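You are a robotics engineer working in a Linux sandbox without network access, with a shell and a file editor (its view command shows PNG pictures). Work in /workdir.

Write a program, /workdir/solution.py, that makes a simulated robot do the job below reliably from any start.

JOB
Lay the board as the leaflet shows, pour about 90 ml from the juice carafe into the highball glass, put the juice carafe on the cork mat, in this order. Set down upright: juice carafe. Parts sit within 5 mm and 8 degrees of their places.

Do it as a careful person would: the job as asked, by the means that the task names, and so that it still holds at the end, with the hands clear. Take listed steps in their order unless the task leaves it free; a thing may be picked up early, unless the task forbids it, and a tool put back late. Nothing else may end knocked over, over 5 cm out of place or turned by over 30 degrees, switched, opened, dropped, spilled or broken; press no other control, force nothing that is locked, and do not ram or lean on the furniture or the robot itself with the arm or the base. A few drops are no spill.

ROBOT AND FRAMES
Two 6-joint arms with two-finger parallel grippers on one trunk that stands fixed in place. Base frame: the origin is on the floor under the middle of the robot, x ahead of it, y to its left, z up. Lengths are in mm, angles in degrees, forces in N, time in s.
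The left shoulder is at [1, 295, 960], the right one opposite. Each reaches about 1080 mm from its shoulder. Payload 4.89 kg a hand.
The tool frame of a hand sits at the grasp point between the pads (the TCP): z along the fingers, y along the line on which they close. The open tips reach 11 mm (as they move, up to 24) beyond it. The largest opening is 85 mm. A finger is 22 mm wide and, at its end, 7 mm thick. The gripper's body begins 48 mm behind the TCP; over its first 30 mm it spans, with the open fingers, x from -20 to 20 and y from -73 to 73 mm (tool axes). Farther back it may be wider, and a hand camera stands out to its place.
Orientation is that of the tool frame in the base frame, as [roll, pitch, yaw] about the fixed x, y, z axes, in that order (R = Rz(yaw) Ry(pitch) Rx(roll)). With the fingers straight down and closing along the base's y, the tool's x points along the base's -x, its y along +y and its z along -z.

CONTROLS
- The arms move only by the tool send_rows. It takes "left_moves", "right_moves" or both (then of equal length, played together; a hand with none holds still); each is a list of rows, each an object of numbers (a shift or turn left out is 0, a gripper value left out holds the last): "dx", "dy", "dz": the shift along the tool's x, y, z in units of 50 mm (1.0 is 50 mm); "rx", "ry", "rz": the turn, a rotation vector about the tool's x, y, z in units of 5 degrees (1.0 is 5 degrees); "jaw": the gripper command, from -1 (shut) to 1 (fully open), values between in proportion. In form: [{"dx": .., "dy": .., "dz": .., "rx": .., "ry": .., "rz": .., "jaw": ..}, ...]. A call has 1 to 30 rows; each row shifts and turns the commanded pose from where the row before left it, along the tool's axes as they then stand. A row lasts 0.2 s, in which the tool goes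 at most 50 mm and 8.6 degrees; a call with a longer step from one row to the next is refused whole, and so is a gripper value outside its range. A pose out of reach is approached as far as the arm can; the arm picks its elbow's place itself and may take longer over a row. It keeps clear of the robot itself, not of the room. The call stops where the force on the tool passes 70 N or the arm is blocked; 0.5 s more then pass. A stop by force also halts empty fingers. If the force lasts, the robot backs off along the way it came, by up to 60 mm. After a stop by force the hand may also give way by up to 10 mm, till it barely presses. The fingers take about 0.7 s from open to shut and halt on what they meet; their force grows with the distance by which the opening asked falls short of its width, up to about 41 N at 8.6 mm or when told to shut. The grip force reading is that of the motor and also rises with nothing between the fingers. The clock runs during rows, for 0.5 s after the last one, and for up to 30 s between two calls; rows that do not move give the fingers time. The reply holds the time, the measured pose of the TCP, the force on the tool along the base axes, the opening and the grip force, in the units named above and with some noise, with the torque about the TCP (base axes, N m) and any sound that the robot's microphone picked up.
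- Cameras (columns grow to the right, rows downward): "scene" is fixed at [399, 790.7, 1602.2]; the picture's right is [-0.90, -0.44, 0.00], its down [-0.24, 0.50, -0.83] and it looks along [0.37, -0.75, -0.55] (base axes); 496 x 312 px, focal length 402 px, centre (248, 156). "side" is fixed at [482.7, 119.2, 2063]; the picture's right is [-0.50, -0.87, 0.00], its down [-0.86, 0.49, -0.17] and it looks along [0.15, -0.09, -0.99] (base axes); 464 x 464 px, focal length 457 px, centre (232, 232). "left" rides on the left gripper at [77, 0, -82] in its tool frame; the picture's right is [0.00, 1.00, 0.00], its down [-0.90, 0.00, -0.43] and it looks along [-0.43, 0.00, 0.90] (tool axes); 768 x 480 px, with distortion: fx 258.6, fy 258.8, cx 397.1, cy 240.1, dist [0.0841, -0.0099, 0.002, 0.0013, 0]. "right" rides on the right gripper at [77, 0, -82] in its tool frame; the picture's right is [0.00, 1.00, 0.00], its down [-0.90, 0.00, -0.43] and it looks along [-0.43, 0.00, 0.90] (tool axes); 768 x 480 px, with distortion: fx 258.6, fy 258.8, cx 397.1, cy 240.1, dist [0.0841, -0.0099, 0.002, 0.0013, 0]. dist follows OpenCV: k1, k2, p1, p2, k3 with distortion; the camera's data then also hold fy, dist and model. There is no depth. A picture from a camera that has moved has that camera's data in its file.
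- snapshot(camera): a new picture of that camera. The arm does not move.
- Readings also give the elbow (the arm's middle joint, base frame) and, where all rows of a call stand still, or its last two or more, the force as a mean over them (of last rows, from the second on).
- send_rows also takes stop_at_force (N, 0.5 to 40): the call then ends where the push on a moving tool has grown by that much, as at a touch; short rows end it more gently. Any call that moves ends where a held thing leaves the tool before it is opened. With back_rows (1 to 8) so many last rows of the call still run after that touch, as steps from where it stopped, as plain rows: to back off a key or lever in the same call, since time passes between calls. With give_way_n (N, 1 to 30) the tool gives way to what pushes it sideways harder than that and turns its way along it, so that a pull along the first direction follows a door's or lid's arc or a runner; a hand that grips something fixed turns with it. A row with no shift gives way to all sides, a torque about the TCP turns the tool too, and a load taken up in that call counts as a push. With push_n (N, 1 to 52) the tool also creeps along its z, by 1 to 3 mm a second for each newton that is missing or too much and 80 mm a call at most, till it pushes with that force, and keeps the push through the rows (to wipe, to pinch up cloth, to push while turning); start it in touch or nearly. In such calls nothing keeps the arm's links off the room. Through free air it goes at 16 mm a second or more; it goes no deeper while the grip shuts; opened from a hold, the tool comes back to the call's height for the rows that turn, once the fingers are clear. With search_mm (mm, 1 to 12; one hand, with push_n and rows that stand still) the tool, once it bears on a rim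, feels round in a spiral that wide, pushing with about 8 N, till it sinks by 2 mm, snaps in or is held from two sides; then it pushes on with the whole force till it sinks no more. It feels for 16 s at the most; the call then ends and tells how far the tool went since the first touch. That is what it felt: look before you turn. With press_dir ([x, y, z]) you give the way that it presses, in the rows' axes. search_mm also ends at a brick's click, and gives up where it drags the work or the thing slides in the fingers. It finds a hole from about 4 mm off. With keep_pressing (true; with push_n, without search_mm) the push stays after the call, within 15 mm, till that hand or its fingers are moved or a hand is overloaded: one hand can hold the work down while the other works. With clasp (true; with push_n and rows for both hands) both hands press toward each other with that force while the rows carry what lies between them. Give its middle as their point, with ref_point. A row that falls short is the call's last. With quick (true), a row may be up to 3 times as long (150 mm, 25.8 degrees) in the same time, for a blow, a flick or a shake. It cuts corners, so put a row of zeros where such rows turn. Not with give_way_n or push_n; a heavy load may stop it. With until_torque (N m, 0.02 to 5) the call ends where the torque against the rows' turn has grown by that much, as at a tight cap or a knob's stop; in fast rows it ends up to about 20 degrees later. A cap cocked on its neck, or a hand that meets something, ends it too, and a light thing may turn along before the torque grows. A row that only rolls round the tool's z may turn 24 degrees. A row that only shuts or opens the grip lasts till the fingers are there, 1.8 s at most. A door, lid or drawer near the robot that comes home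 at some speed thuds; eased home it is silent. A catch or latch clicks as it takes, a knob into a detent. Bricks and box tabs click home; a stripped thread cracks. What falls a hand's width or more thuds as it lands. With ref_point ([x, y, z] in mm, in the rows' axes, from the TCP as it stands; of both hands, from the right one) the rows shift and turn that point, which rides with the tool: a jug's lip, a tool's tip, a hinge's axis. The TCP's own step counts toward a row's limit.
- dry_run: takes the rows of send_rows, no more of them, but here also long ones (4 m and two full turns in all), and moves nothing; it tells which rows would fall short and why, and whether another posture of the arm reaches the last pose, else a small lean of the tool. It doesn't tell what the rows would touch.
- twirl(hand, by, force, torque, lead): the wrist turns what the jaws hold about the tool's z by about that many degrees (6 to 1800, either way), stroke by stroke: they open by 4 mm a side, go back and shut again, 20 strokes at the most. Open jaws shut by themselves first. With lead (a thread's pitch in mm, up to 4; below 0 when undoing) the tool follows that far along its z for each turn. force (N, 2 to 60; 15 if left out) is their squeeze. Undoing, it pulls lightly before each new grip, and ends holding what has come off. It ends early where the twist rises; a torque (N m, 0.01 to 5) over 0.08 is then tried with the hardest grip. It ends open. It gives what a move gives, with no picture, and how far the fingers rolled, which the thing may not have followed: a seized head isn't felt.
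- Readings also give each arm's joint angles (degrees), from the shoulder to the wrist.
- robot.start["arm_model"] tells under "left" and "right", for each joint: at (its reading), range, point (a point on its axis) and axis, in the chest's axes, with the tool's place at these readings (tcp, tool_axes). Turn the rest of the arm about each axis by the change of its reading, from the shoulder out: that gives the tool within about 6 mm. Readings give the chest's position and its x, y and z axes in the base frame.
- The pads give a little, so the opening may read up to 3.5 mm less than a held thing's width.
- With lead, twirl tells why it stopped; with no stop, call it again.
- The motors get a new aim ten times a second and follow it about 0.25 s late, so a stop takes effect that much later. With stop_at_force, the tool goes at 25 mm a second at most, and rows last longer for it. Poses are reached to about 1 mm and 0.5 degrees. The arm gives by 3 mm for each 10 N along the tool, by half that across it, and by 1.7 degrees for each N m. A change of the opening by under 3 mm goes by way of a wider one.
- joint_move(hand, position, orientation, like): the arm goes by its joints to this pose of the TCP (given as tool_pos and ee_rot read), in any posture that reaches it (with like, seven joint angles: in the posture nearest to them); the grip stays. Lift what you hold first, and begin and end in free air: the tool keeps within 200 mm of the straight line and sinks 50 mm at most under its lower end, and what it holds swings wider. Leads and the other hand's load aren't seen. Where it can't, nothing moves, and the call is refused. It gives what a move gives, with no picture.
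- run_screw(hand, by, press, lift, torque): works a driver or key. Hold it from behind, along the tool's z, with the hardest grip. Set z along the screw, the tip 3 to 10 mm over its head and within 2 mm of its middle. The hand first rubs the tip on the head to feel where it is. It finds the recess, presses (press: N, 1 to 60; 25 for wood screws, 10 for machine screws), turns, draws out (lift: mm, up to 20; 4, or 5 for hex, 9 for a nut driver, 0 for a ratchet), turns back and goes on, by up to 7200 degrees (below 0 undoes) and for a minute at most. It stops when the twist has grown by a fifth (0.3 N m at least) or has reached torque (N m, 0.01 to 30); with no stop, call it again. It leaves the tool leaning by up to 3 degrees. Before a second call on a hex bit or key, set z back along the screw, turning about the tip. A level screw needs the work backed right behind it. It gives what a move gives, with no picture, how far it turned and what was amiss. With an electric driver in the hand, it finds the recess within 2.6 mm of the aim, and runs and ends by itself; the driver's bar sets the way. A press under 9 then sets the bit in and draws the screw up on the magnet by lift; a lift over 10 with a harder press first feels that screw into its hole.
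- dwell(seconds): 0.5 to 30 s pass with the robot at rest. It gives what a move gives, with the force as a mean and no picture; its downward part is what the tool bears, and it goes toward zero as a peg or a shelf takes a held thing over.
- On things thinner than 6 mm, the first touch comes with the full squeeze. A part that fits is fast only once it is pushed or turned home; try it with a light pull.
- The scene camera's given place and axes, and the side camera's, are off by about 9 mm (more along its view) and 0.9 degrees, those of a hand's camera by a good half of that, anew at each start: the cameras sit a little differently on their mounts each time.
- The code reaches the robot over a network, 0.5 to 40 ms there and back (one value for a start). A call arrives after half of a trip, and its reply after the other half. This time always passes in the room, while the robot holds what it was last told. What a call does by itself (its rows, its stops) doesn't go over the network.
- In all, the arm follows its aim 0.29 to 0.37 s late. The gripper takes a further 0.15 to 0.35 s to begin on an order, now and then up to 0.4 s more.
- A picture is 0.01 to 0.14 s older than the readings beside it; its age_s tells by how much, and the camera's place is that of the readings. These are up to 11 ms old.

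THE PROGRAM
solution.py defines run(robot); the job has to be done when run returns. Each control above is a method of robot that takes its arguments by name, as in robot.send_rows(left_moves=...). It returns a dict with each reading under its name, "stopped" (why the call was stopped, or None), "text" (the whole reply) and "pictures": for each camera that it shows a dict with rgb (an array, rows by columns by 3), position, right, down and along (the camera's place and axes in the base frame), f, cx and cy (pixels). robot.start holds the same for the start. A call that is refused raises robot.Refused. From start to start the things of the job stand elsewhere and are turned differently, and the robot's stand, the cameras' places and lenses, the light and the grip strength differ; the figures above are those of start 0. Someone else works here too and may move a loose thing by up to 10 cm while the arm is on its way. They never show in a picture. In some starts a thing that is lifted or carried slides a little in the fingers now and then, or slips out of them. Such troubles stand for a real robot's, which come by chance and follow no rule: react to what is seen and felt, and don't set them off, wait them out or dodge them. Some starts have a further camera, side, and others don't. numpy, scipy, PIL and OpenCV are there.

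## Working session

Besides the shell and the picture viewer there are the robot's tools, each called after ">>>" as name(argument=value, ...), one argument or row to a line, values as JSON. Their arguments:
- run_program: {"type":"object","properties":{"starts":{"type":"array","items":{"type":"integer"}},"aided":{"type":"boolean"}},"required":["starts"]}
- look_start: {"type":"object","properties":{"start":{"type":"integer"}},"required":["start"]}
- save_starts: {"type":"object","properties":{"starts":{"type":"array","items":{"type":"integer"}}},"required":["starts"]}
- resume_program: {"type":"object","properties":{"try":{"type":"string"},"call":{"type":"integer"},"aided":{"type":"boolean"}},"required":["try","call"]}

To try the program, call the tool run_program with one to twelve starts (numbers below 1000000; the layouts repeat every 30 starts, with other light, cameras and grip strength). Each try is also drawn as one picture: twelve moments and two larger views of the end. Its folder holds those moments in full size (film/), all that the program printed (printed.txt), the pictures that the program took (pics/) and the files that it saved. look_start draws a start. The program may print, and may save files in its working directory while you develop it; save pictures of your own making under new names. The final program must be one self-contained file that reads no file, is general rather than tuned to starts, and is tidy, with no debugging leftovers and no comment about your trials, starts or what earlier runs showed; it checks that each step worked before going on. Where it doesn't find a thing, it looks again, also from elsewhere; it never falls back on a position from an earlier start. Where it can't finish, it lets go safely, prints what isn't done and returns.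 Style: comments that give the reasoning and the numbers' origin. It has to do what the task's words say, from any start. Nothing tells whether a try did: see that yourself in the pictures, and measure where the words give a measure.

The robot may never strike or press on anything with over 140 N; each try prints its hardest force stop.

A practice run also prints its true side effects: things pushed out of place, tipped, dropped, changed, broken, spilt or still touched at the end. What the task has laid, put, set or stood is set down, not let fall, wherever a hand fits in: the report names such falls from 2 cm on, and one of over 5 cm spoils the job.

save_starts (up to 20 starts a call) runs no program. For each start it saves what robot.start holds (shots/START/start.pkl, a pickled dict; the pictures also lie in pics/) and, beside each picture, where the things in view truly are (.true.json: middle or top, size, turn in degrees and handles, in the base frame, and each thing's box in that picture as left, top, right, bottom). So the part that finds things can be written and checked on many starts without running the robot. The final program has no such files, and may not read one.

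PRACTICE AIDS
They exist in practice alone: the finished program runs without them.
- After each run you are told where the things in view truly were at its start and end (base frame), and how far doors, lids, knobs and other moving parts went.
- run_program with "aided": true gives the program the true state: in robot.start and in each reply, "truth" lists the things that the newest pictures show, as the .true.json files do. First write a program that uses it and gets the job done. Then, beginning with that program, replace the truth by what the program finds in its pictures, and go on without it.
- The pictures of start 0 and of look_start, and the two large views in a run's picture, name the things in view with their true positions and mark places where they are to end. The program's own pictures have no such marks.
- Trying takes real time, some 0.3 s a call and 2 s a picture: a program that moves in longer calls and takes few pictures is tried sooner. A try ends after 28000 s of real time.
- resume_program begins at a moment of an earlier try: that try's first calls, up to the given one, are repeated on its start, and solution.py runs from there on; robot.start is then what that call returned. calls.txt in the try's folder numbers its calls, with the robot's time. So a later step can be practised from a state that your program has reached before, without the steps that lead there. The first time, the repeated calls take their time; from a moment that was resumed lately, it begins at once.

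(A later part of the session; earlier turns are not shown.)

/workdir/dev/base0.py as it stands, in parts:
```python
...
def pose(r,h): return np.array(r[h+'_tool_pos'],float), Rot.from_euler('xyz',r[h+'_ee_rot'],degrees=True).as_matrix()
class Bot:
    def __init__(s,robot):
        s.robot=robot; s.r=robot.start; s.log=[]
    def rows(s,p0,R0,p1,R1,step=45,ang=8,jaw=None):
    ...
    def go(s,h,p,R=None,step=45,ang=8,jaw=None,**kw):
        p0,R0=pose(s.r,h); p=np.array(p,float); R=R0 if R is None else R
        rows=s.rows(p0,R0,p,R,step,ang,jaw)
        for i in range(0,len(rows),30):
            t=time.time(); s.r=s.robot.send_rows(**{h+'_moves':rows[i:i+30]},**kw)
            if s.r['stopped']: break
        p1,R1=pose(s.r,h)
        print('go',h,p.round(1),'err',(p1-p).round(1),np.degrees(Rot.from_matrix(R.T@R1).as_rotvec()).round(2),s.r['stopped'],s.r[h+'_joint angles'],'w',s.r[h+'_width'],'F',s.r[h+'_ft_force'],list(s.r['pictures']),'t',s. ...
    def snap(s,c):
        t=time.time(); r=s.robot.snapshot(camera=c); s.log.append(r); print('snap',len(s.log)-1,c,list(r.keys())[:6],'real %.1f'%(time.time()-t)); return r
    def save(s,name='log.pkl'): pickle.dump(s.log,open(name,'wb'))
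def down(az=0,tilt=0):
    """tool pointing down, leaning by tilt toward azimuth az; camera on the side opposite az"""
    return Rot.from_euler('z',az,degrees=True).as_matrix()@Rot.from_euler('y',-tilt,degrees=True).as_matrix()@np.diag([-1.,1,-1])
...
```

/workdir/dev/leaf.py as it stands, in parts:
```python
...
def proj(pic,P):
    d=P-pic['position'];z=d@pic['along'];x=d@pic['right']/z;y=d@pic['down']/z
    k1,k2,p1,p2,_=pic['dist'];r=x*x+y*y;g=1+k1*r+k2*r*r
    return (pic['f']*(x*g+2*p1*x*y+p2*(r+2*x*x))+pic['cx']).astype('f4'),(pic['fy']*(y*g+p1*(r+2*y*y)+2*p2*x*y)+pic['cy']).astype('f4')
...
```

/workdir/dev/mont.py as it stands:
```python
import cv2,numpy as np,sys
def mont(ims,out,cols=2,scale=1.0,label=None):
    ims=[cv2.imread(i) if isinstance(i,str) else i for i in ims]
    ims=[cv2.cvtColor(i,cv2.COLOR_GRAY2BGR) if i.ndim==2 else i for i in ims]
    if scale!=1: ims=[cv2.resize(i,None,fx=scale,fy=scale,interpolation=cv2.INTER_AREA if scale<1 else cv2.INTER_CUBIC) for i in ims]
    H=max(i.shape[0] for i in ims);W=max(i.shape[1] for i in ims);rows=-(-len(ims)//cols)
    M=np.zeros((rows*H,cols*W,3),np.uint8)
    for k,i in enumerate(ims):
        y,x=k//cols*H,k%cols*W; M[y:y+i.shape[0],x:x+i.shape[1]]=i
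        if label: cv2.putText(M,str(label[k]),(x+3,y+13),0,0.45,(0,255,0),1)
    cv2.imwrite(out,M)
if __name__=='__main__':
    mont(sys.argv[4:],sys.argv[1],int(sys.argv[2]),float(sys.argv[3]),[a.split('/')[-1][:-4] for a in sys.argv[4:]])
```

View /workdir/v/a.png

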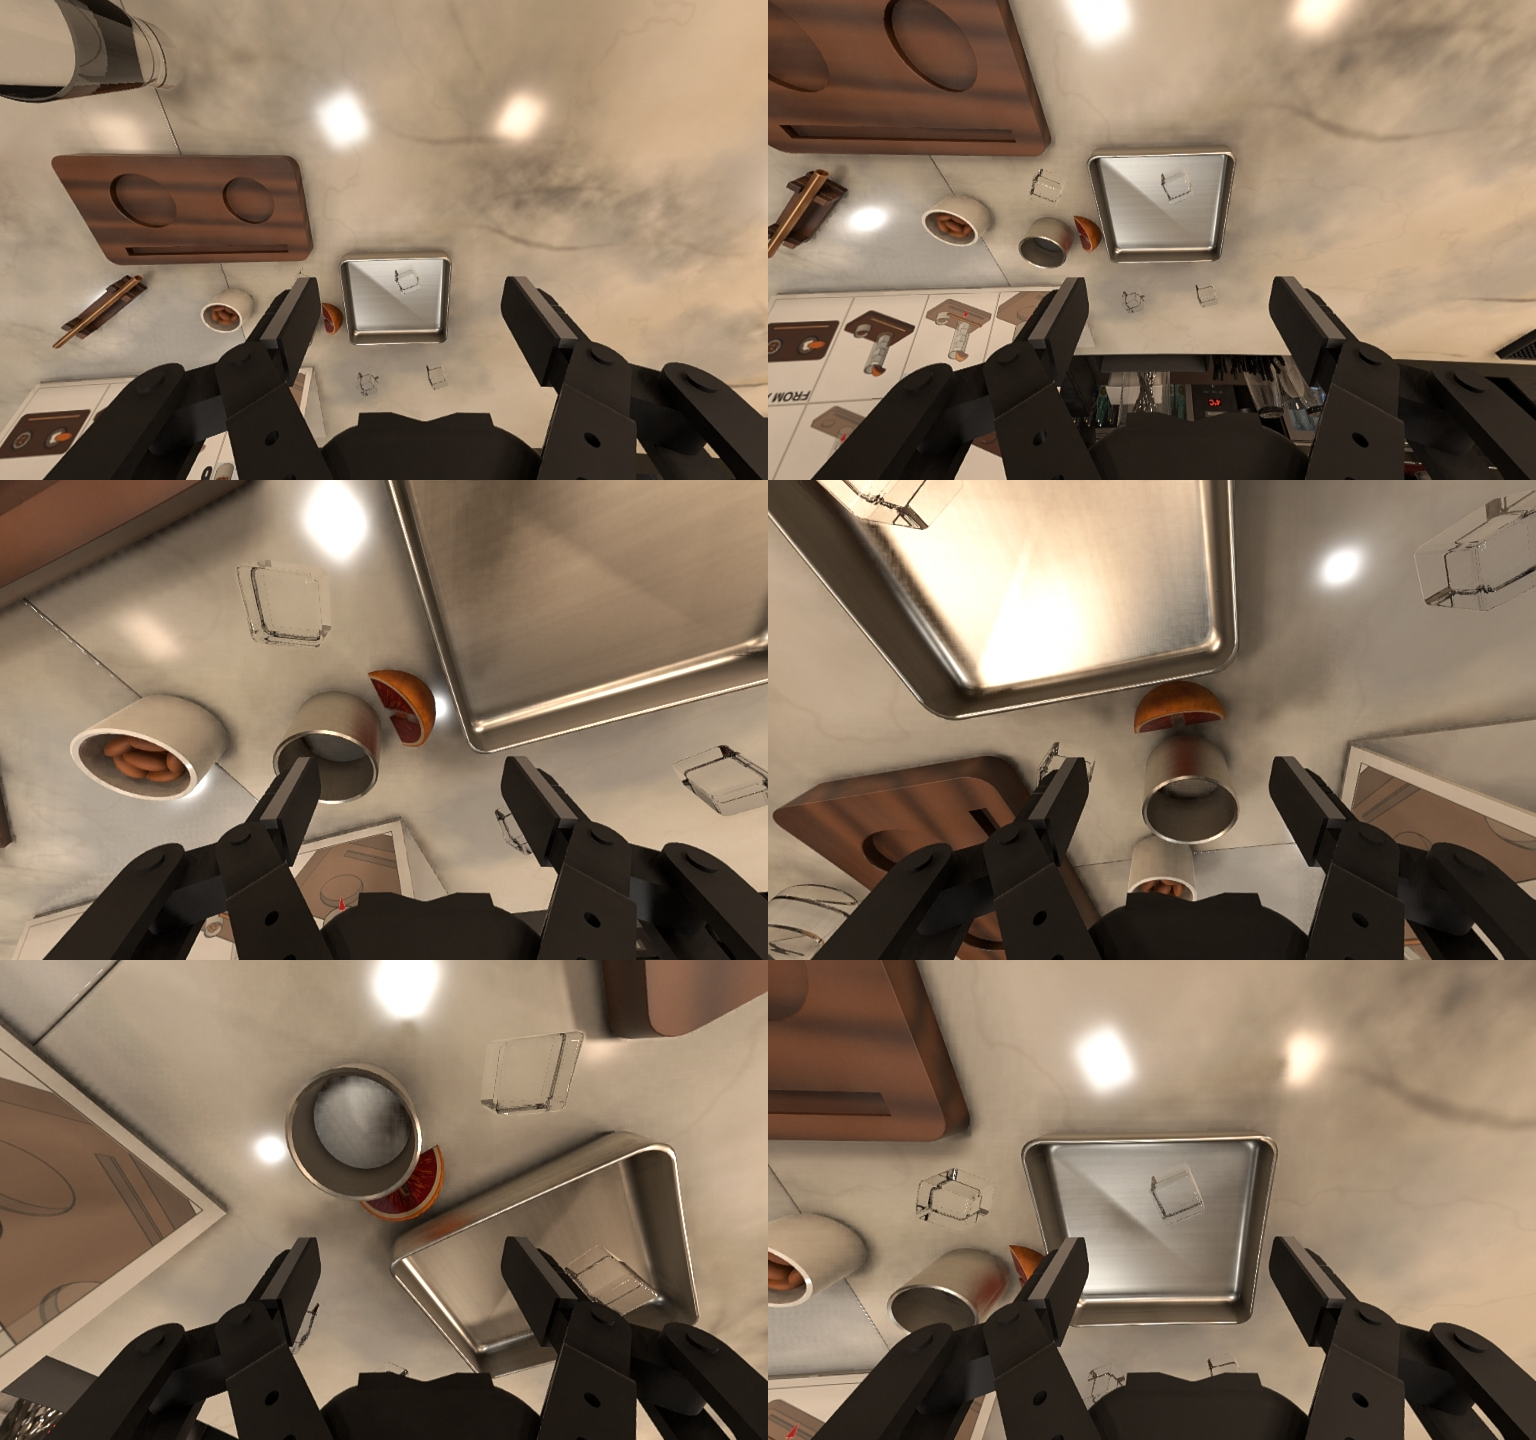

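View /workdir/v/b.png

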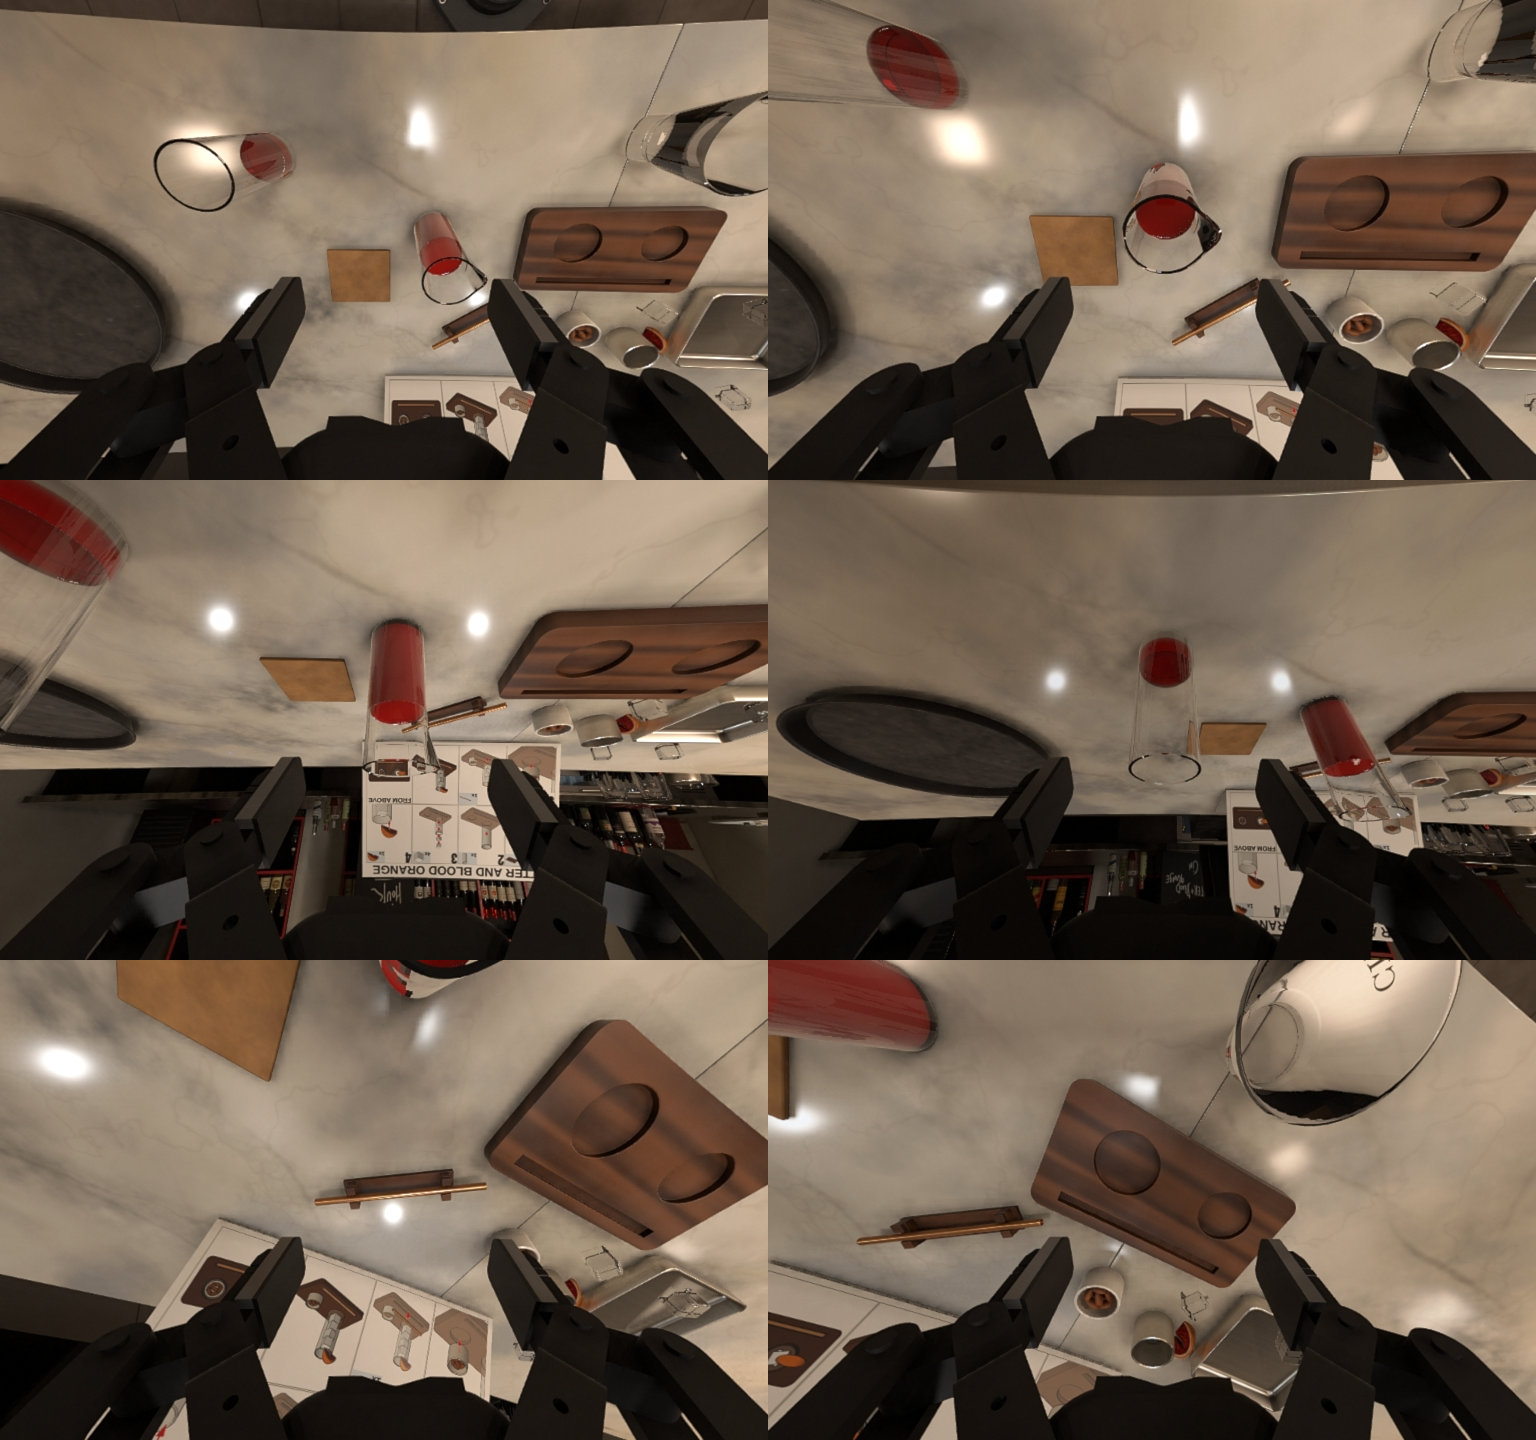

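View /workdir/v/c.png

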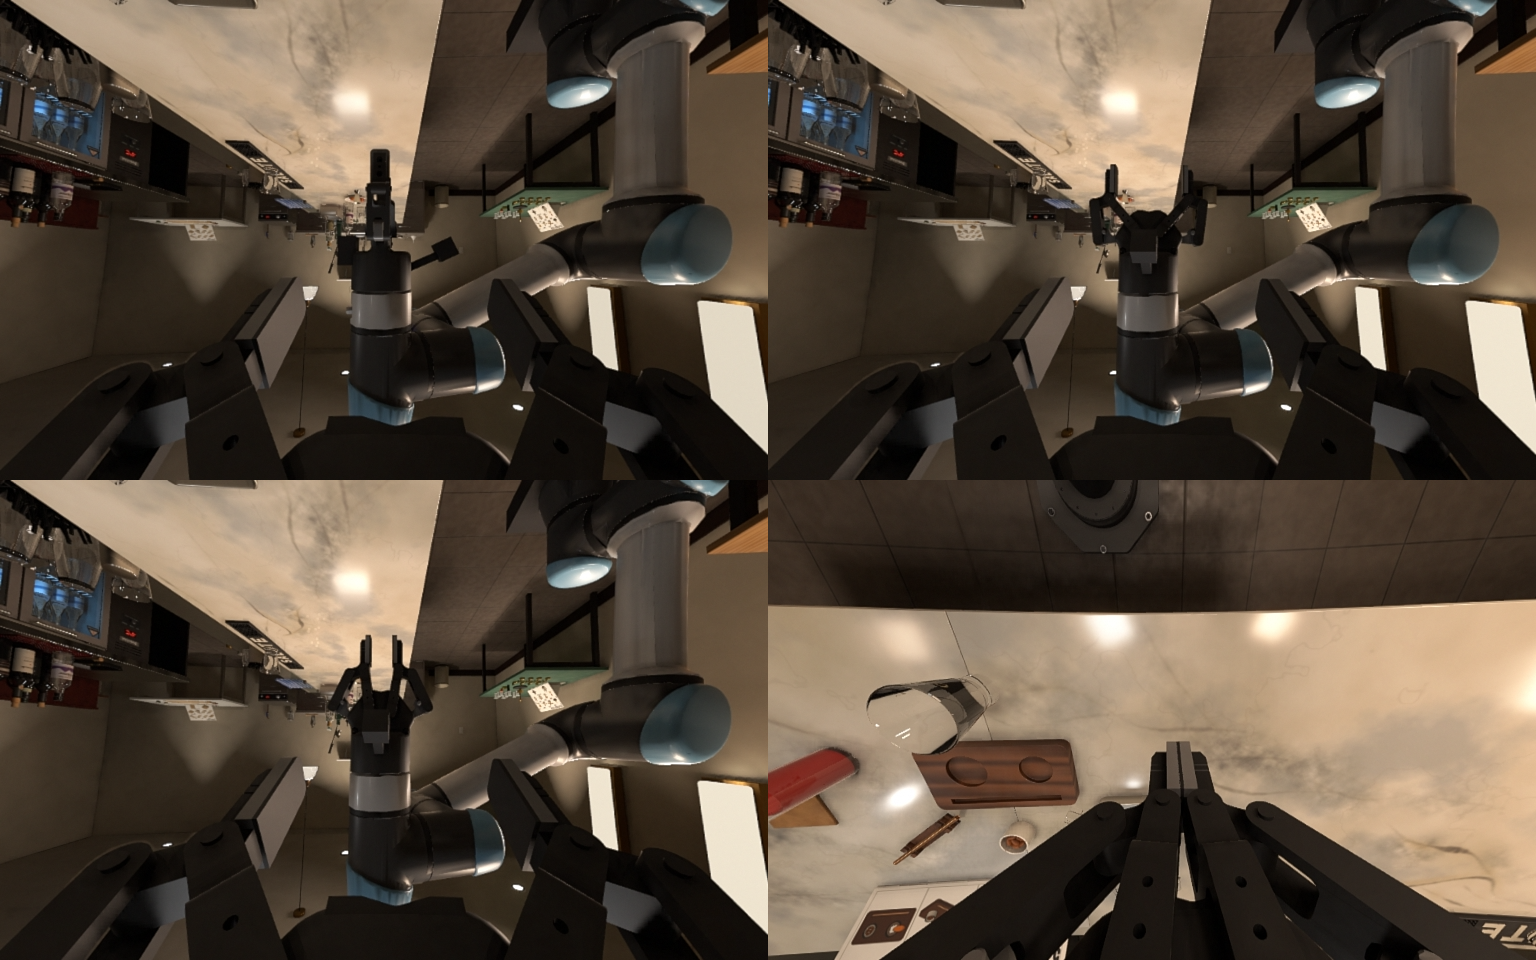

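```bash
cd /workdir; grep -v ^snap runs/006_start2/printed.txt | sed -n '11,30p' | cut -c1-170; python3 - <<'E'
import pickle,sys,cv2,numpy as np; sys.path.insert(0,'dev')
from mont import mont
from base0 import *
L=pickle.load(open('runs/006_start2/log.pkl','rb'))
print({t['name']:(t.get('centre'),t['size'],t['yaw']) for r in L for t in r['truth'] if t['name'] not in ('large ice cube',)})
def proj(pic,P):
    d=P-pic['position'];z=d@pic['along'];x=d@pic['right']/z;y=d@pic['down']/z
    k1,k2,p1,p2,_=pic['dist'];r=x*x+y*y;g=1+k1*r+k2*r*r
    return (pic['f']*(x*g+2*p1*x*y+p2*(r+2*x*x))+pic['cx']).astype('f4'),(pic['fy']*(y*g+p1*(r+2*y*y)+2*p2*x*y)+pic['cy']).astype('f4')
ims=[]
for k in (22,23,24):
    pic=L[k]['pictures']['right']
    u,v=np.meshgrid(np.arange(-150,150,.5),np.arange(-40,320,.5))
    P=np.stack([500.2+u,149.7+0*u,1300.6+v],-1)
    im=cv2.remap(pic['rgb'][:,:,::-1],*proj(pic,P),cv2.INTER_CUBIC); im=(255*(im/255.)**.5).astype('u1')
    for g in range(0,720,40): cv2.line(im,(0,g),(600,g),(0,160,0),1); cv2.putText(im,str(40-g//2),(0,g),0,.4,(0,255,255))
    for g in range(20,600,40): cv2.line(im,(g,0),(g,720),(0,160,0),1); cv2.putText(im,str(g//2-150),(g,12),0,.4,(0,255,255))
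    ims.append(im)
mont(ims,'v/a.png',3)
E
```

```text
time: 20.9
left_tool_pos: [450.0, 250.2, 1251.8]
left_ee_rot: [-180.0, 0.0, -180.0]
left_ft_force: [0.5, 0.2, 0.1]
left_mean force: [-0.05, -0.04, 0.01]
left_wrist_torque: [-0.02, -0.02, 0.02]
left_width: 85.1
left_gripper_force: 0.1
left_joint angles: [5.2, -9.6, 0.0, 82.6, 73.0, 90.0, 5.1]
left_elbow: [-10.5, 419.7, 1378.0]
right_tool_pos: [319.7, -219.7, 1342.0]
right_ee_rot: [179.9, 0.0, 180.0]
right_ft_force: [-0.4, 0.5, -0.2]
right_mean force: [0.12, -0.09, 0.09]
right_wrist_torque: [-0.01, 0.0, 0.01]
right_width: 85.1
right_gripper_force: 0.1
right_joint angles: [13.5, -17.3, 0.0, 73.5, 56.2, 90.0, 13.5]
right_elbow: [-65.8, -444.2, 1369.9]
chest position: [0.0, -0.0, 959.9]
{'serving board': ([663.0, -40.0, 956.0], [240.0, 130.0, 22.0], 91.0), 'highball glass': ([532.0, -517.0, 1017.0], [59.0, 59.0, 145.0], 52.0), 'notched orange wedge': ([841.0, 92.0, 951.0], [58.0, 23.0, 31.0], 1.0), 'almond ramekin': ([808.0, -46.0, 962.0], [52.0, 52.0, 34.0], -128.0), 'copper straw': ([803.0, -211.0, 965.0], [180.0, 8.0, 8.0], -53.0), 'juice carafe': ([634.0, -296.0, 1018.0], [58.0, 58.0, 145.0], -176.0), 'cork mat': (None, [100.0, 100.0], -90.0), 'rocks glass': ([510.0, -40.0, 1002.0], [89.0, 89.0, 115.0], -79.0), 'ice pan': ([798.0, 192.0, 958.0], [150.0, 150.0, 26.0], -89.0), 'garnish cup': ([840.0, 46.0, 965.0], [54.0, 54.0, 40.0], -90.0), 'drink leaflet': ([1041.0, -160.0, 1078.0], [420.0, 193.0, 265.0], -89.0), 'straw rest': ([803.0, -211.0, 955.0], [120.0, 28.0, 21.0], -53.0)}
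```

View /workdir/v/a.png

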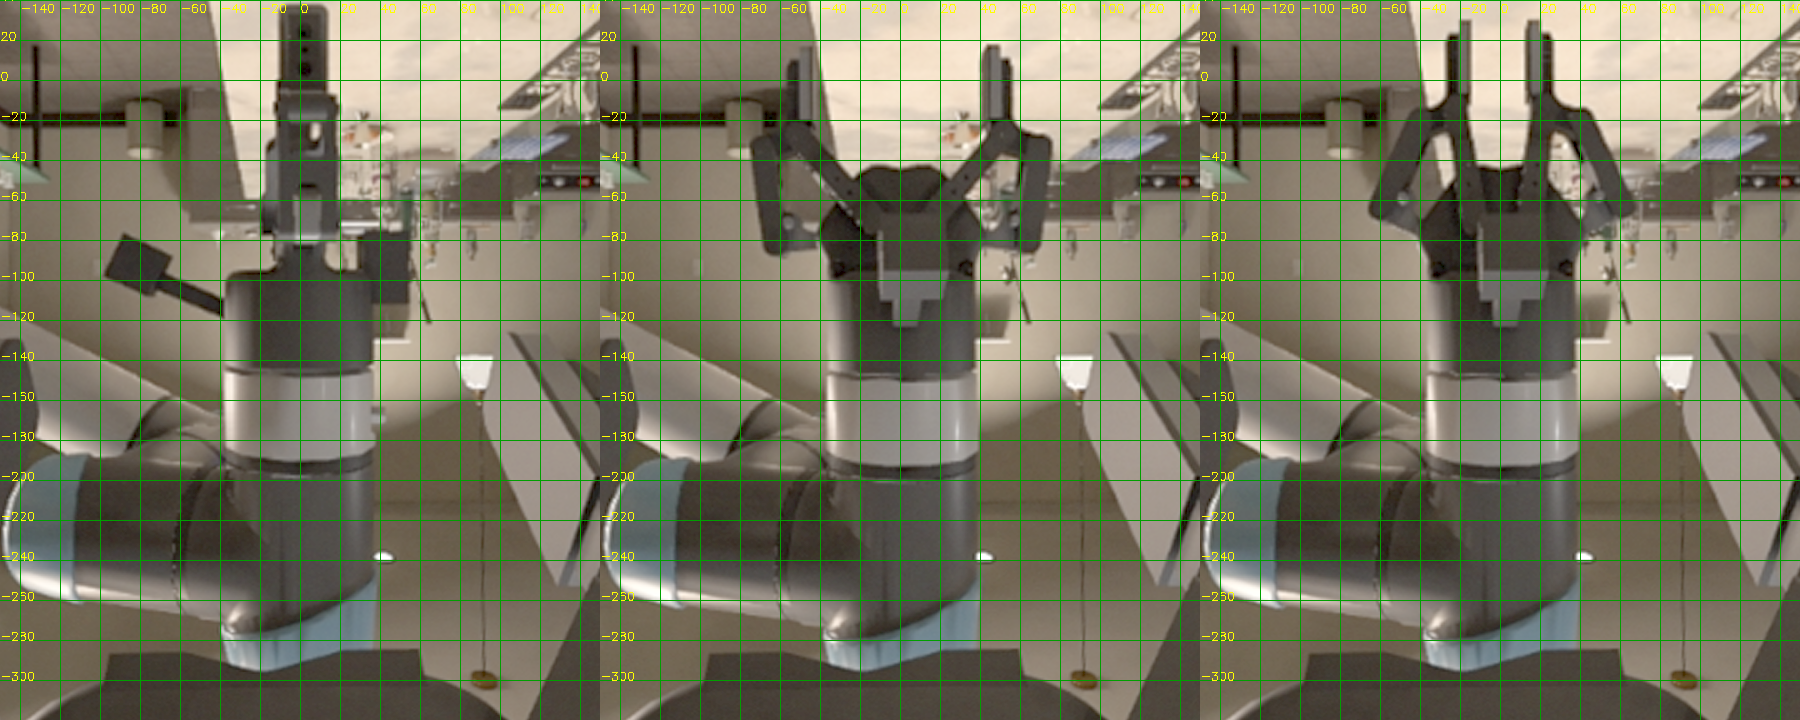

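```bash
cd /workdir; python3 - <<'E'
s=open('dev/base0.py').read()
s=s.replace("s.r=robot.start; s.log=[]","s.r=robot.start; s.log=[]; s.cmd={h:pose(s.r,h) for h in('left','right')}")
s=s.replace("p0,R0=pose(s.r,h); p=np.array","p0,R0=s.cmd[h]; p=np.array")
s=s.replace("        p1,R1=pose(s.r,h)\n","        p1,R1=pose(s.r,h); s.cmd[h]=(p1,R1) if s.r['stopped'] or np.linalg.norm(p1-p)>8 else (p,R)\n")
s=s.replace("s.r['stopped'],s.r[h+'_joint angles'],'w',s.r[h+'_width'],'F',s.r[h+'_ft_force'],list(s.r['pictures']),'t',s.r['time'],'real %.1f'%(time.time()-t))","s.r['stopped'] or '','w',s.r[h+'_width'],'F',s.r[h+'_ft_force'],s.extra())")
s=s.replace("print('snap',len(s.log)-1,c,list(r.keys())[:6],'real %.1f'%(time.time()-t))","print('snap',len(s.log)-1,c); r['read']=s.r")
s=s.replace("    def save(s","""    def extra(s):
        return {k:v for k,v in s.r.items() if not any(w in k for w in ('tool_pos','ee_rot','ft_force','torque','width','gripper_force','joint','elbow','chest','time','text','truth','pictures','stopped','mean force'))} or ''
    def still(s,h,n=1,w=None,**kw):
        row=dict(dx=0) if w is None else dict(jaw=w/42.5-1)
        s.r=r=s.robot.send_rows(**{h+'_moves':[row]*n},**kw)
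        print('  still',h,w,'err',(pose(r,h)[0]-s.cmd[h][0]).round(1),'w',r[h+'_width'],'g',r[h+'_gripper_force'],'F',r.get(h+'_mean force',r[h+'_ft_force']),r['stopped'] or '',s.extra())
    def true(s,name,show=True):
        o=[t for t in s.r['truth'] if name in t['name']]
        if show: print('  TRUE',name,[(t.get('centre',t.get('top')),t['yaw'],t.get('tilt')) for t in o])
        return o
    def save(s""")
s+='''
def rz(a): return Rot.from_euler('z',a,degrees=True).as_matrix()
def rx(a): return Rot.from_euler('x',a,degrees=True).as_matrix()
def ry(a): return Rot.from_euler('y',a,degrees=True).as_matrix()
def tip(w): return 11+np.sqrt(57.15**2-(w/2-5.5)**2)-43.55
Z=np.array([0,0,1.])
'''
open('dev/base0.py','w').write(s)
E
cat dev/base0.py > solution.py; cat >> solution.py <<'E'
def run(robot):
    b=Bot(robot); h='left'
    t=b.true('wedge')[0]; c=np.array(t['centre']); az=t['yaw']+90; d=rz(az)[:,0]; e=c-14.5*d; e[2]=945
    R=down(az)
    b.go(h,[600,320,1100],down(90)); b.go(h,[600,320,980],R); b.still(h,3)
    for w in (85,60,28):
        b.still(h,1,w); b.go(h,[600,320,945+tip(w)+4]); b.still(h,3)
        for k in range(6):
            b.go(h,[600,320,945+tip(w)+1.5-k]); b.still(h,4)
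            if b.r[h+'_mean force'][2]>5: break
        b.go(h,[600,320,980])
    b.go(h,[600,320,955],step=2,stop_at_force=3); b.still(h,3); b.go(h,[600,320,1050]); b.still(h,3)
    b.still(h,1,70)
    g=e-3*d
    b.go(h,g+Z*80); b.still(h); b.snap(h)
    b.go(h,g+Z*(tip(58)+0.3),step=15); b.still(h); b.snap(h)
    b.still(h,3,54); b.true('wedge'); b.snap(h)
    b.go(h,g+Z*50,step=10); b.still(h,4); b.snap(h); b.true('wedge')
    b.go(h,g+Z*200)
    H=np.array([560,-30,1130.])
    b.go(h,H+[0,60,40],down(40))
    RA=down(-90,45); b.go(h,H-RA[:,2]*tip(58),RA); b.still(h); b.snap(h); b.true('wedge')
    edge=H-3*RA[:,0]; u=-RA[:,0]*np.cos(np.radians(21))-RA[:,2]*np.sin(np.radians(21))
    RB=down(90,24)@rz(90); print(u,RB[:,2],RB[:,0])
    b.still('right',1,42)
    for s in (90,40,15):
        b.go('right',edge+u*(s+tip(22)),RB,step=45 if s==90 else 10); b.still('right'); b.snap('right')
    b.snap('left'); b.snap('scene')
    b.still('right',3,17); b.snap('right'); b.true('wedge')
    b.still(h,3,75); b.snap('right'); b.true('wedge')
    b.go('right',edge+u*80,step=10); b.still('right',10); b.snap('right'); b.snap('left'); b.true('wedge')
    b.still('right',10,0); b.snap('right'); b.true('wedge')
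    b.save()
E
```

```text
(no output)
```

>>> run_program(
  starts=[23],
  aided=true,
)

```text
start 23: the program ran to its end; ended at 108 s after 88 calls; force stops 0; side effects: dr wedge is still touched; picture: runs/007_start23/film.png
truly, at the start (base frame, mm): serving board middle [730.0, 4.0, 956.0], turned 66.0 degrees; highball glass middle [511.0, -278.0, 1017.0], turned -169.0 degrees; large ice cube middle [908.0, 360.0, 959.0], turned 32.0 degrees; large ice cube middle [666.0, 196.0, 959.0], turned -159.0 degrees; large ice cube middle [884.0, 231.0, 959.0], turned 140.0 degrees; large ice cube middle [594.0, 223.0, 959.0], turned 34.0 degrees; notched orange wedge middle [719.0, 219.0, 951.0], turned 78.0 degrees; almond ramekin middle [511.0, -189.0, 962.0], turned 161.0 degrees; copper straw middle [905.0, -59.0, 965.0], turned -88.0 degrees; juice carafe middle [892.0, -264.0, 1018.0], turned 90.0 degrees; cork mat top [720.0, -260.0, 950.0], turned -90.0 degrees; rocks glass middle [510.0, 110.0, 1002.0], turned -79.0 degrees
truly, at the end (base frame, mm): serving board middle [730.0, 4.0, 956.0], turned 66.0 degrees; highball glass middle [511.0, -278.0, 1017.0], turned -169.0 degrees; large ice cube middle [908.0, 360.0, 959.0], turned 32.0 degrees; large ice cube middle [666.0, 196.0, 959.0], turned -159.0 degrees; large ice cube middle [884.0, 231.0, 959.0], turned 140.0 degrees; large ice cube middle [594.0, 223.0, 959.0], turned 34.0 degrees; notched orange wedge middle [561.0, -55.0, 1182.0], turned 180.0 degrees; almond ramekin middle [511.0, -189.0, 962.0], turned 161.0 degrees; copper straw middle [905.0, -59.0, 965.0], turned -88.0 degrees; juice carafe middle [892.0, -264.0, 1018.0], turned 90.0 degrees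; cork mat top [720.0, -260.0, 950.0], turned -90.0 degrees; rocks glass middle [510.0, 110.0, 1002.0], turned -79.0 degrees; cork mat middle [720.0, -260.0, 948.0], turned -90.0 degrees; garnish cup middle [763.0, 212.0, 965.0], turned -64.0 degrees; straw rest middle [905.0, -59.0, 955.0], turned -88.0 degrees
.6 g 0.1 F [0.04, -0.11, 0.15]  
snap 0 left
go left [736.1 215.4 964.8] err [-0.2  0.4 -0.1] [-0.1 -0.  -0. ]  w 70.6 F [0.2, -0.3, 0.0] 
  still left None err [-0.2  0.4 -0.2] w 70.6 g 0.0 F [0.11, -0.18, 0.0]  
snap 1 left
  still left 54 err [-0.2  0.5  0.1] w 56.0 g 5.9 F [0.09, 0.41, 0.54]  
  TRUE wedge [([719.0, 219.0, 951.0], 78.0, 69)]
snap 2 left
go left [736.1 215.4 995. ] err [-0.5  0.1 -0.2] [-0.1 -0.  -0. ]  w 56.0 F [0.4, 0.5, -0.6] 
  still left None err [-0.5  0.1 -0.3] w 56.0 g 5.4 F [-0.01, -0.18, -0.13]  
snap 3 left
  TRUE wedge [([718.0, 219.0, 981.0], 78.0, 69)]
go left [ 736.1  215.4 1145. ] err [ 0.7  0.2 -0.9] [-0.1 -0.  -0. ]  w 56.0 F [0.2, 0.4, -0.2] 
go left [ 560.   30. 1170.] err [ 0.8 -1.8 -0.6] [-0.1  0.  -0.2]  w 56.0 F [-0.2, -0.5, -0.3] 
go left [ 560.   -16.2 1143.8] err [ 1.3 -0.1 -1.3] [-0.14  0.   -0.14]  w 56.0 F [1.0, -0.6, -0.3] 
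  still left None err [ 1.3 -0.2 -1.3] w 56.0 g 5.3 F [-0.32, -0.05, 0.07]  
snap 4 left
  TRUE wedge [([562.0, -38.0, 1145.0], 180.0, 24)]
[ 9.03136772e-17 -4.06736643e-01  9.13545458e-01] [ 9.03136772e-17  4.06736643e-01 -9.13545458e-01] [-1.00000000e+00  1.91967647e-17 -9.03136772e-17]
  still right 42 err [0. 0. 0.] w 42.4 g 0.1 F [0.0, -0.21, 0.07]  
go right [ 560.   -78.6 1236.6] err [-0.1  0.1  0.3] [-0.   -0.04  0.09]  w 42.4 F [-0.7, -0.9, 0.1] 
  still right None err [-0.4  0.1  0.6] w 42.4 g 0.1 F [-0.42, -0.27, -0.61]  
snap 5 right
go right [ 560.   -58.3 1190.9] err [0.2 0.3 0.7] [-0.2  0.   0. ]  w 42.4 F [-0.2, 0.4, 0.7] 
  still right None err [0.1 0.3 0.8] w 42.4 g 0.1 F [0.25, 0.08, -0.02]  
snap 6 right
go right [ 560.   -48.1 1168.1] err [0.  0.3 0.8] [-0.2  0.   0. ]  w 42.4 F [-0.3, 0.0, -0.8] 
  still right None err [0.  0.3 1. ] w 42.4 g 0.1 F [0.22, -0.02, 0.09]  
snap 7 right
snap 8 left
snap 9 scene
  still right 17 err [0.  0.1 1.2] w 22.2 g 13.1 F [0.0, -0.09, 0.23]  
snap 10 right
  TRUE wedge [([562.0, -38.0, 1146.0], 180.0, 22)]
  still left 75 err [ 1.3 -0.1 -1.3] w 75.6 g 0.0 F [-0.07, 0.21, 0.24]  
snap 11 right
  TRUE wedge [([562.0, -38.0, 1145.0], 180.0, 22)]
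go right [ 560.   -64.7 1205.2] err [-0.1  0.2  0.5] [-0.2  0.   0. ]  w 22.2 F [-0.1, 0.7, 0.2] 
  still right None err [-0.1  0.2  0.5] w 22.2 g 13.1 F [0.03, 0.08, -0.27]  
snap 12 right
snap 13 left
  TRUE wedge [([561.0, -55.0, 1182.0], 180.0, 22)]
  still right 0 err [-0.1  0.2  0.5] w 20.8 g 29.5 F [-0.1, -0.02, -0.01]  
snap 14 right
  TRUE wedge [([561.0, -55.0, 1182.0], 180.0, 22)]
```

```bash
cd /workdir; grep -v ^snap runs/007_start23/printed.txt | sed -n '1,60p' | grep -v 'go left \[600.  320.  9' | cut -c1-120; cat > dev/showlog.py <<'E'
import pickle,sys,glob; sys.path.insert(0,'/workdir/dev')
from mont import mont
run=glob.glob('/workdir/runs/%03d_*'%int(sys.argv[1]))[0]
L=pickle.load(open(run+'/log.pkl','rb'))
idx=eval(sys.argv[2]); crop=eval(sys.argv[3]) if len(sys.argv)>3 else None
I=[list(L[i]['pictures'].values())[0]['rgb'][:,:,::-1] for i in idx]
if crop: I=[i[crop[1]:crop[3],crop[0]:crop[2]] if i.shape[1]==768 else i[:crop[3]-crop[1],:crop[2]-crop[0]] for i in I]
mont(I,'/workdir/v/a.png',int(sys.argv[4]) if len(sys.argv)>4 else 2,float(sys.argv[5]) if len(sys.argv)>5 else 1,list(idx))
E
python3 dev/showlog.py 7 '[1,3,4,5,7,8,10,12,13]' '(250,130,550,370)' 3 1.5
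```

```text
  TRUE wedge [([719.0, 219.0, 951.0], 78.0, 69)]
go left [ 600.  320. 1100.] err [-0.4  0.5 -0.3] [-0.3  0.  -0.1]  w 85.1 F [-0.2, 0.5, 0.2] 
go left [600. 320. 980.] err [-0.3  0.7  0.2] [-0.2 -0.   0. ]  w 85.1 F [-0.3, 0.4, -0.1] 
  still left None err [-0.2  0.7  0.3] w 85.1 g 0.0 F [-0.08, 0.15, 0.14]  
  still left 85 err [-0.2  0.7  0.3] w 85.1 g 0.1 F [-0.12, -0.42, 0.03]  
go left [600. 320. 960.] err [ 0.   0.7 -0. ] [-0.2 -0.   0.1]  w 85.1 F [-0.5, -0.2, 0.0] 
  still left None err [-0.1  0.7  0.2] w 85.1 g 0.0 F [0.12, 0.1, 0.14]  
  still left None err [ 0.   0.6 -0.3] w 85.1 g 0.0 F [0.1, -0.1, -0.13]  
  still left None err [-0.2  0.4 -0.3] w 85.1 g 0.1 F [-0.12, -0.13, 0.06]  
  still left None err [-0.2  0.3  0.3] w 85.1 g 0.7 F [0.37, -0.09, 2.07]  
  still left None err [-0.2  0.3  1.3] w 85.1 g 0.4 F [0.14, -0.24, 2.78]  
  still left None err [-0.2  0.3  2.2] w 85.1 g 0.0 F [-0.34, -0.06, 5.03]  
go left [600. 320. 980.] err [ 0.1  1.8 -0.1] [-0.2  0.1  0.1]  w 85.1 F [-0.5, 0.5, -0.7] 
  still left 60 err [0.2 1.7 0. ] w 60.5 g 0.0 F [0.07, -0.19, 0.03]  
  still left None err [-0.1  0.7  0.6] w 60.5 g 0.1 F [-0.1, -0.2, 0.12]  
  still left None err [-0.3  0.7  0.1] w 60.5 g 0.0 F [0.04, -0.07, 0.15]  
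  still left None err [-0.2  0.7  0. ] w 60.5 g 0.0 F [0.17, 0.11, -0.05]  
  still left None err [-0.1  0.6  0.4] w 60.5 g 0.2 F [-0.13, -0.15, 0.73]  
  still left None err [-0.1  0.6  1.2] w 60.5 g 0.6 F [-0.62, 0.0, 4.43]  
  still left None err [-0.1  0.6  2.2] w 60.9 g 0.8 F [-1.31, 0.34, 6.9]  
go left [600. 320. 980.] err [-0.5  0.6 -1. ] [-0.2  0.1  0.1]  w 60.5 F [0.1, -0.7, 0.5] 
  still left 28 err [-0.5  0.5 -0.8] w 28.5 g 0.0 F [-0.09, 0.05, 0.08]  
go left [600. 320. 973.] err [-0.3  0.5  0. ] [-0.2  0.1  0.1]  w 28.5 F [-0.6, 0.5, -0.8] 
  still left None err [-0.4  0.5  0. ] w 28.5 g 0.0 F [0.06, 0.03, 0.07]  
  still left None err [-0.3  0.4 -0.5] w 28.5 g 0.1 F [-0.01, -0.05, 0.15]  
  still left None err [-0.3  0.7 -0.6] w 28.5 g 0.1 F [0.12, 0.19, 0.06]  
  still left None err [-0.3  0.6  0. ] w 28.5 g 0.1 F [0.03, -0.33, 1.96]  
  still left None err [-0.3  0.6  1. ] w 28.5 g 0.4 F [-0.43, -0.01, 5.0]  
  still left None err [-0.3  0.6  2. ] w 28.5 g 0.4 F [-0.45, -0.18, 5.03]  
go left [600. 320. 980.] err [-0.4  0.5 -0.5] [-0.2  0.1  0.1]  w 28.5 F [-0.4, -0.9, 0.3] 
go left [600. 320. 955.] err [-0.2  0.6 13.9] [-0.1  0.1  0.1] stopped in row 8 (left hand): the force on the tool chang
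  still left None err [0. 0. 0.] w 28.5 g 0.1 F [0.01, -0.06, 0.2]  
go left [ 600.  320. 1050.] err [-0.3 -0.4 -0.9] [0.  0.1 0. ]  w 28.5 F [-0.3, 0.2, 0.1] 
  still left None err [-0.2 -0.4 -1. ] w 28.5 g 0.0 F [0.11, 0.27, -0.02]  
  still left 70 err [-0.2 -0.4 -0.9] w 70.6 g 0.0 F [-0.21, 0.01, -0.17]  
go left [ 736.1  215.4 1025. ] err [-1.4  1.7 -0.1] [-0.1  0.  -0.1]  w 70.6 F [-0.4, -0.4, -0.3] 
  still left None err [-0.9  0.6 -0.9] w 70.6 g 0.1 F [0.04, -0.11, 0.15]  
go left [736.1 215.4 964.8] err [-0.2  0.4 -0.1] [-0.1 -0.  -0. ]  w 70.6 F [0.2, -0.3, 0.0] 
  still left None err [-0.2  0.4 -0.2] w 70.6 g 0.0 F [0.11, -0.18, 0.0]  
  still left 54 err [-0.2  0.5  0.1] w 56.0 g 5.9 F [0.09, 0.41, 0.54]  
  TRUE wedge [([719.0, 219.0, 951.0], 78.0, 69)]
go left [736.1 215.4 995. ] err [-0.5  0.1 -0.2] [-0.1 -0.  -0. ]  w 56.0 F [0.4, 0.5, -0.6] 
  still left None err [-0.5  0.1 -0.3] w 56.0 g 5.4 F [-0.01, -0.18, -0.13]  
  TRUE wedge [([718.0, 219.0, 981.0], 78.0, 69)]
```

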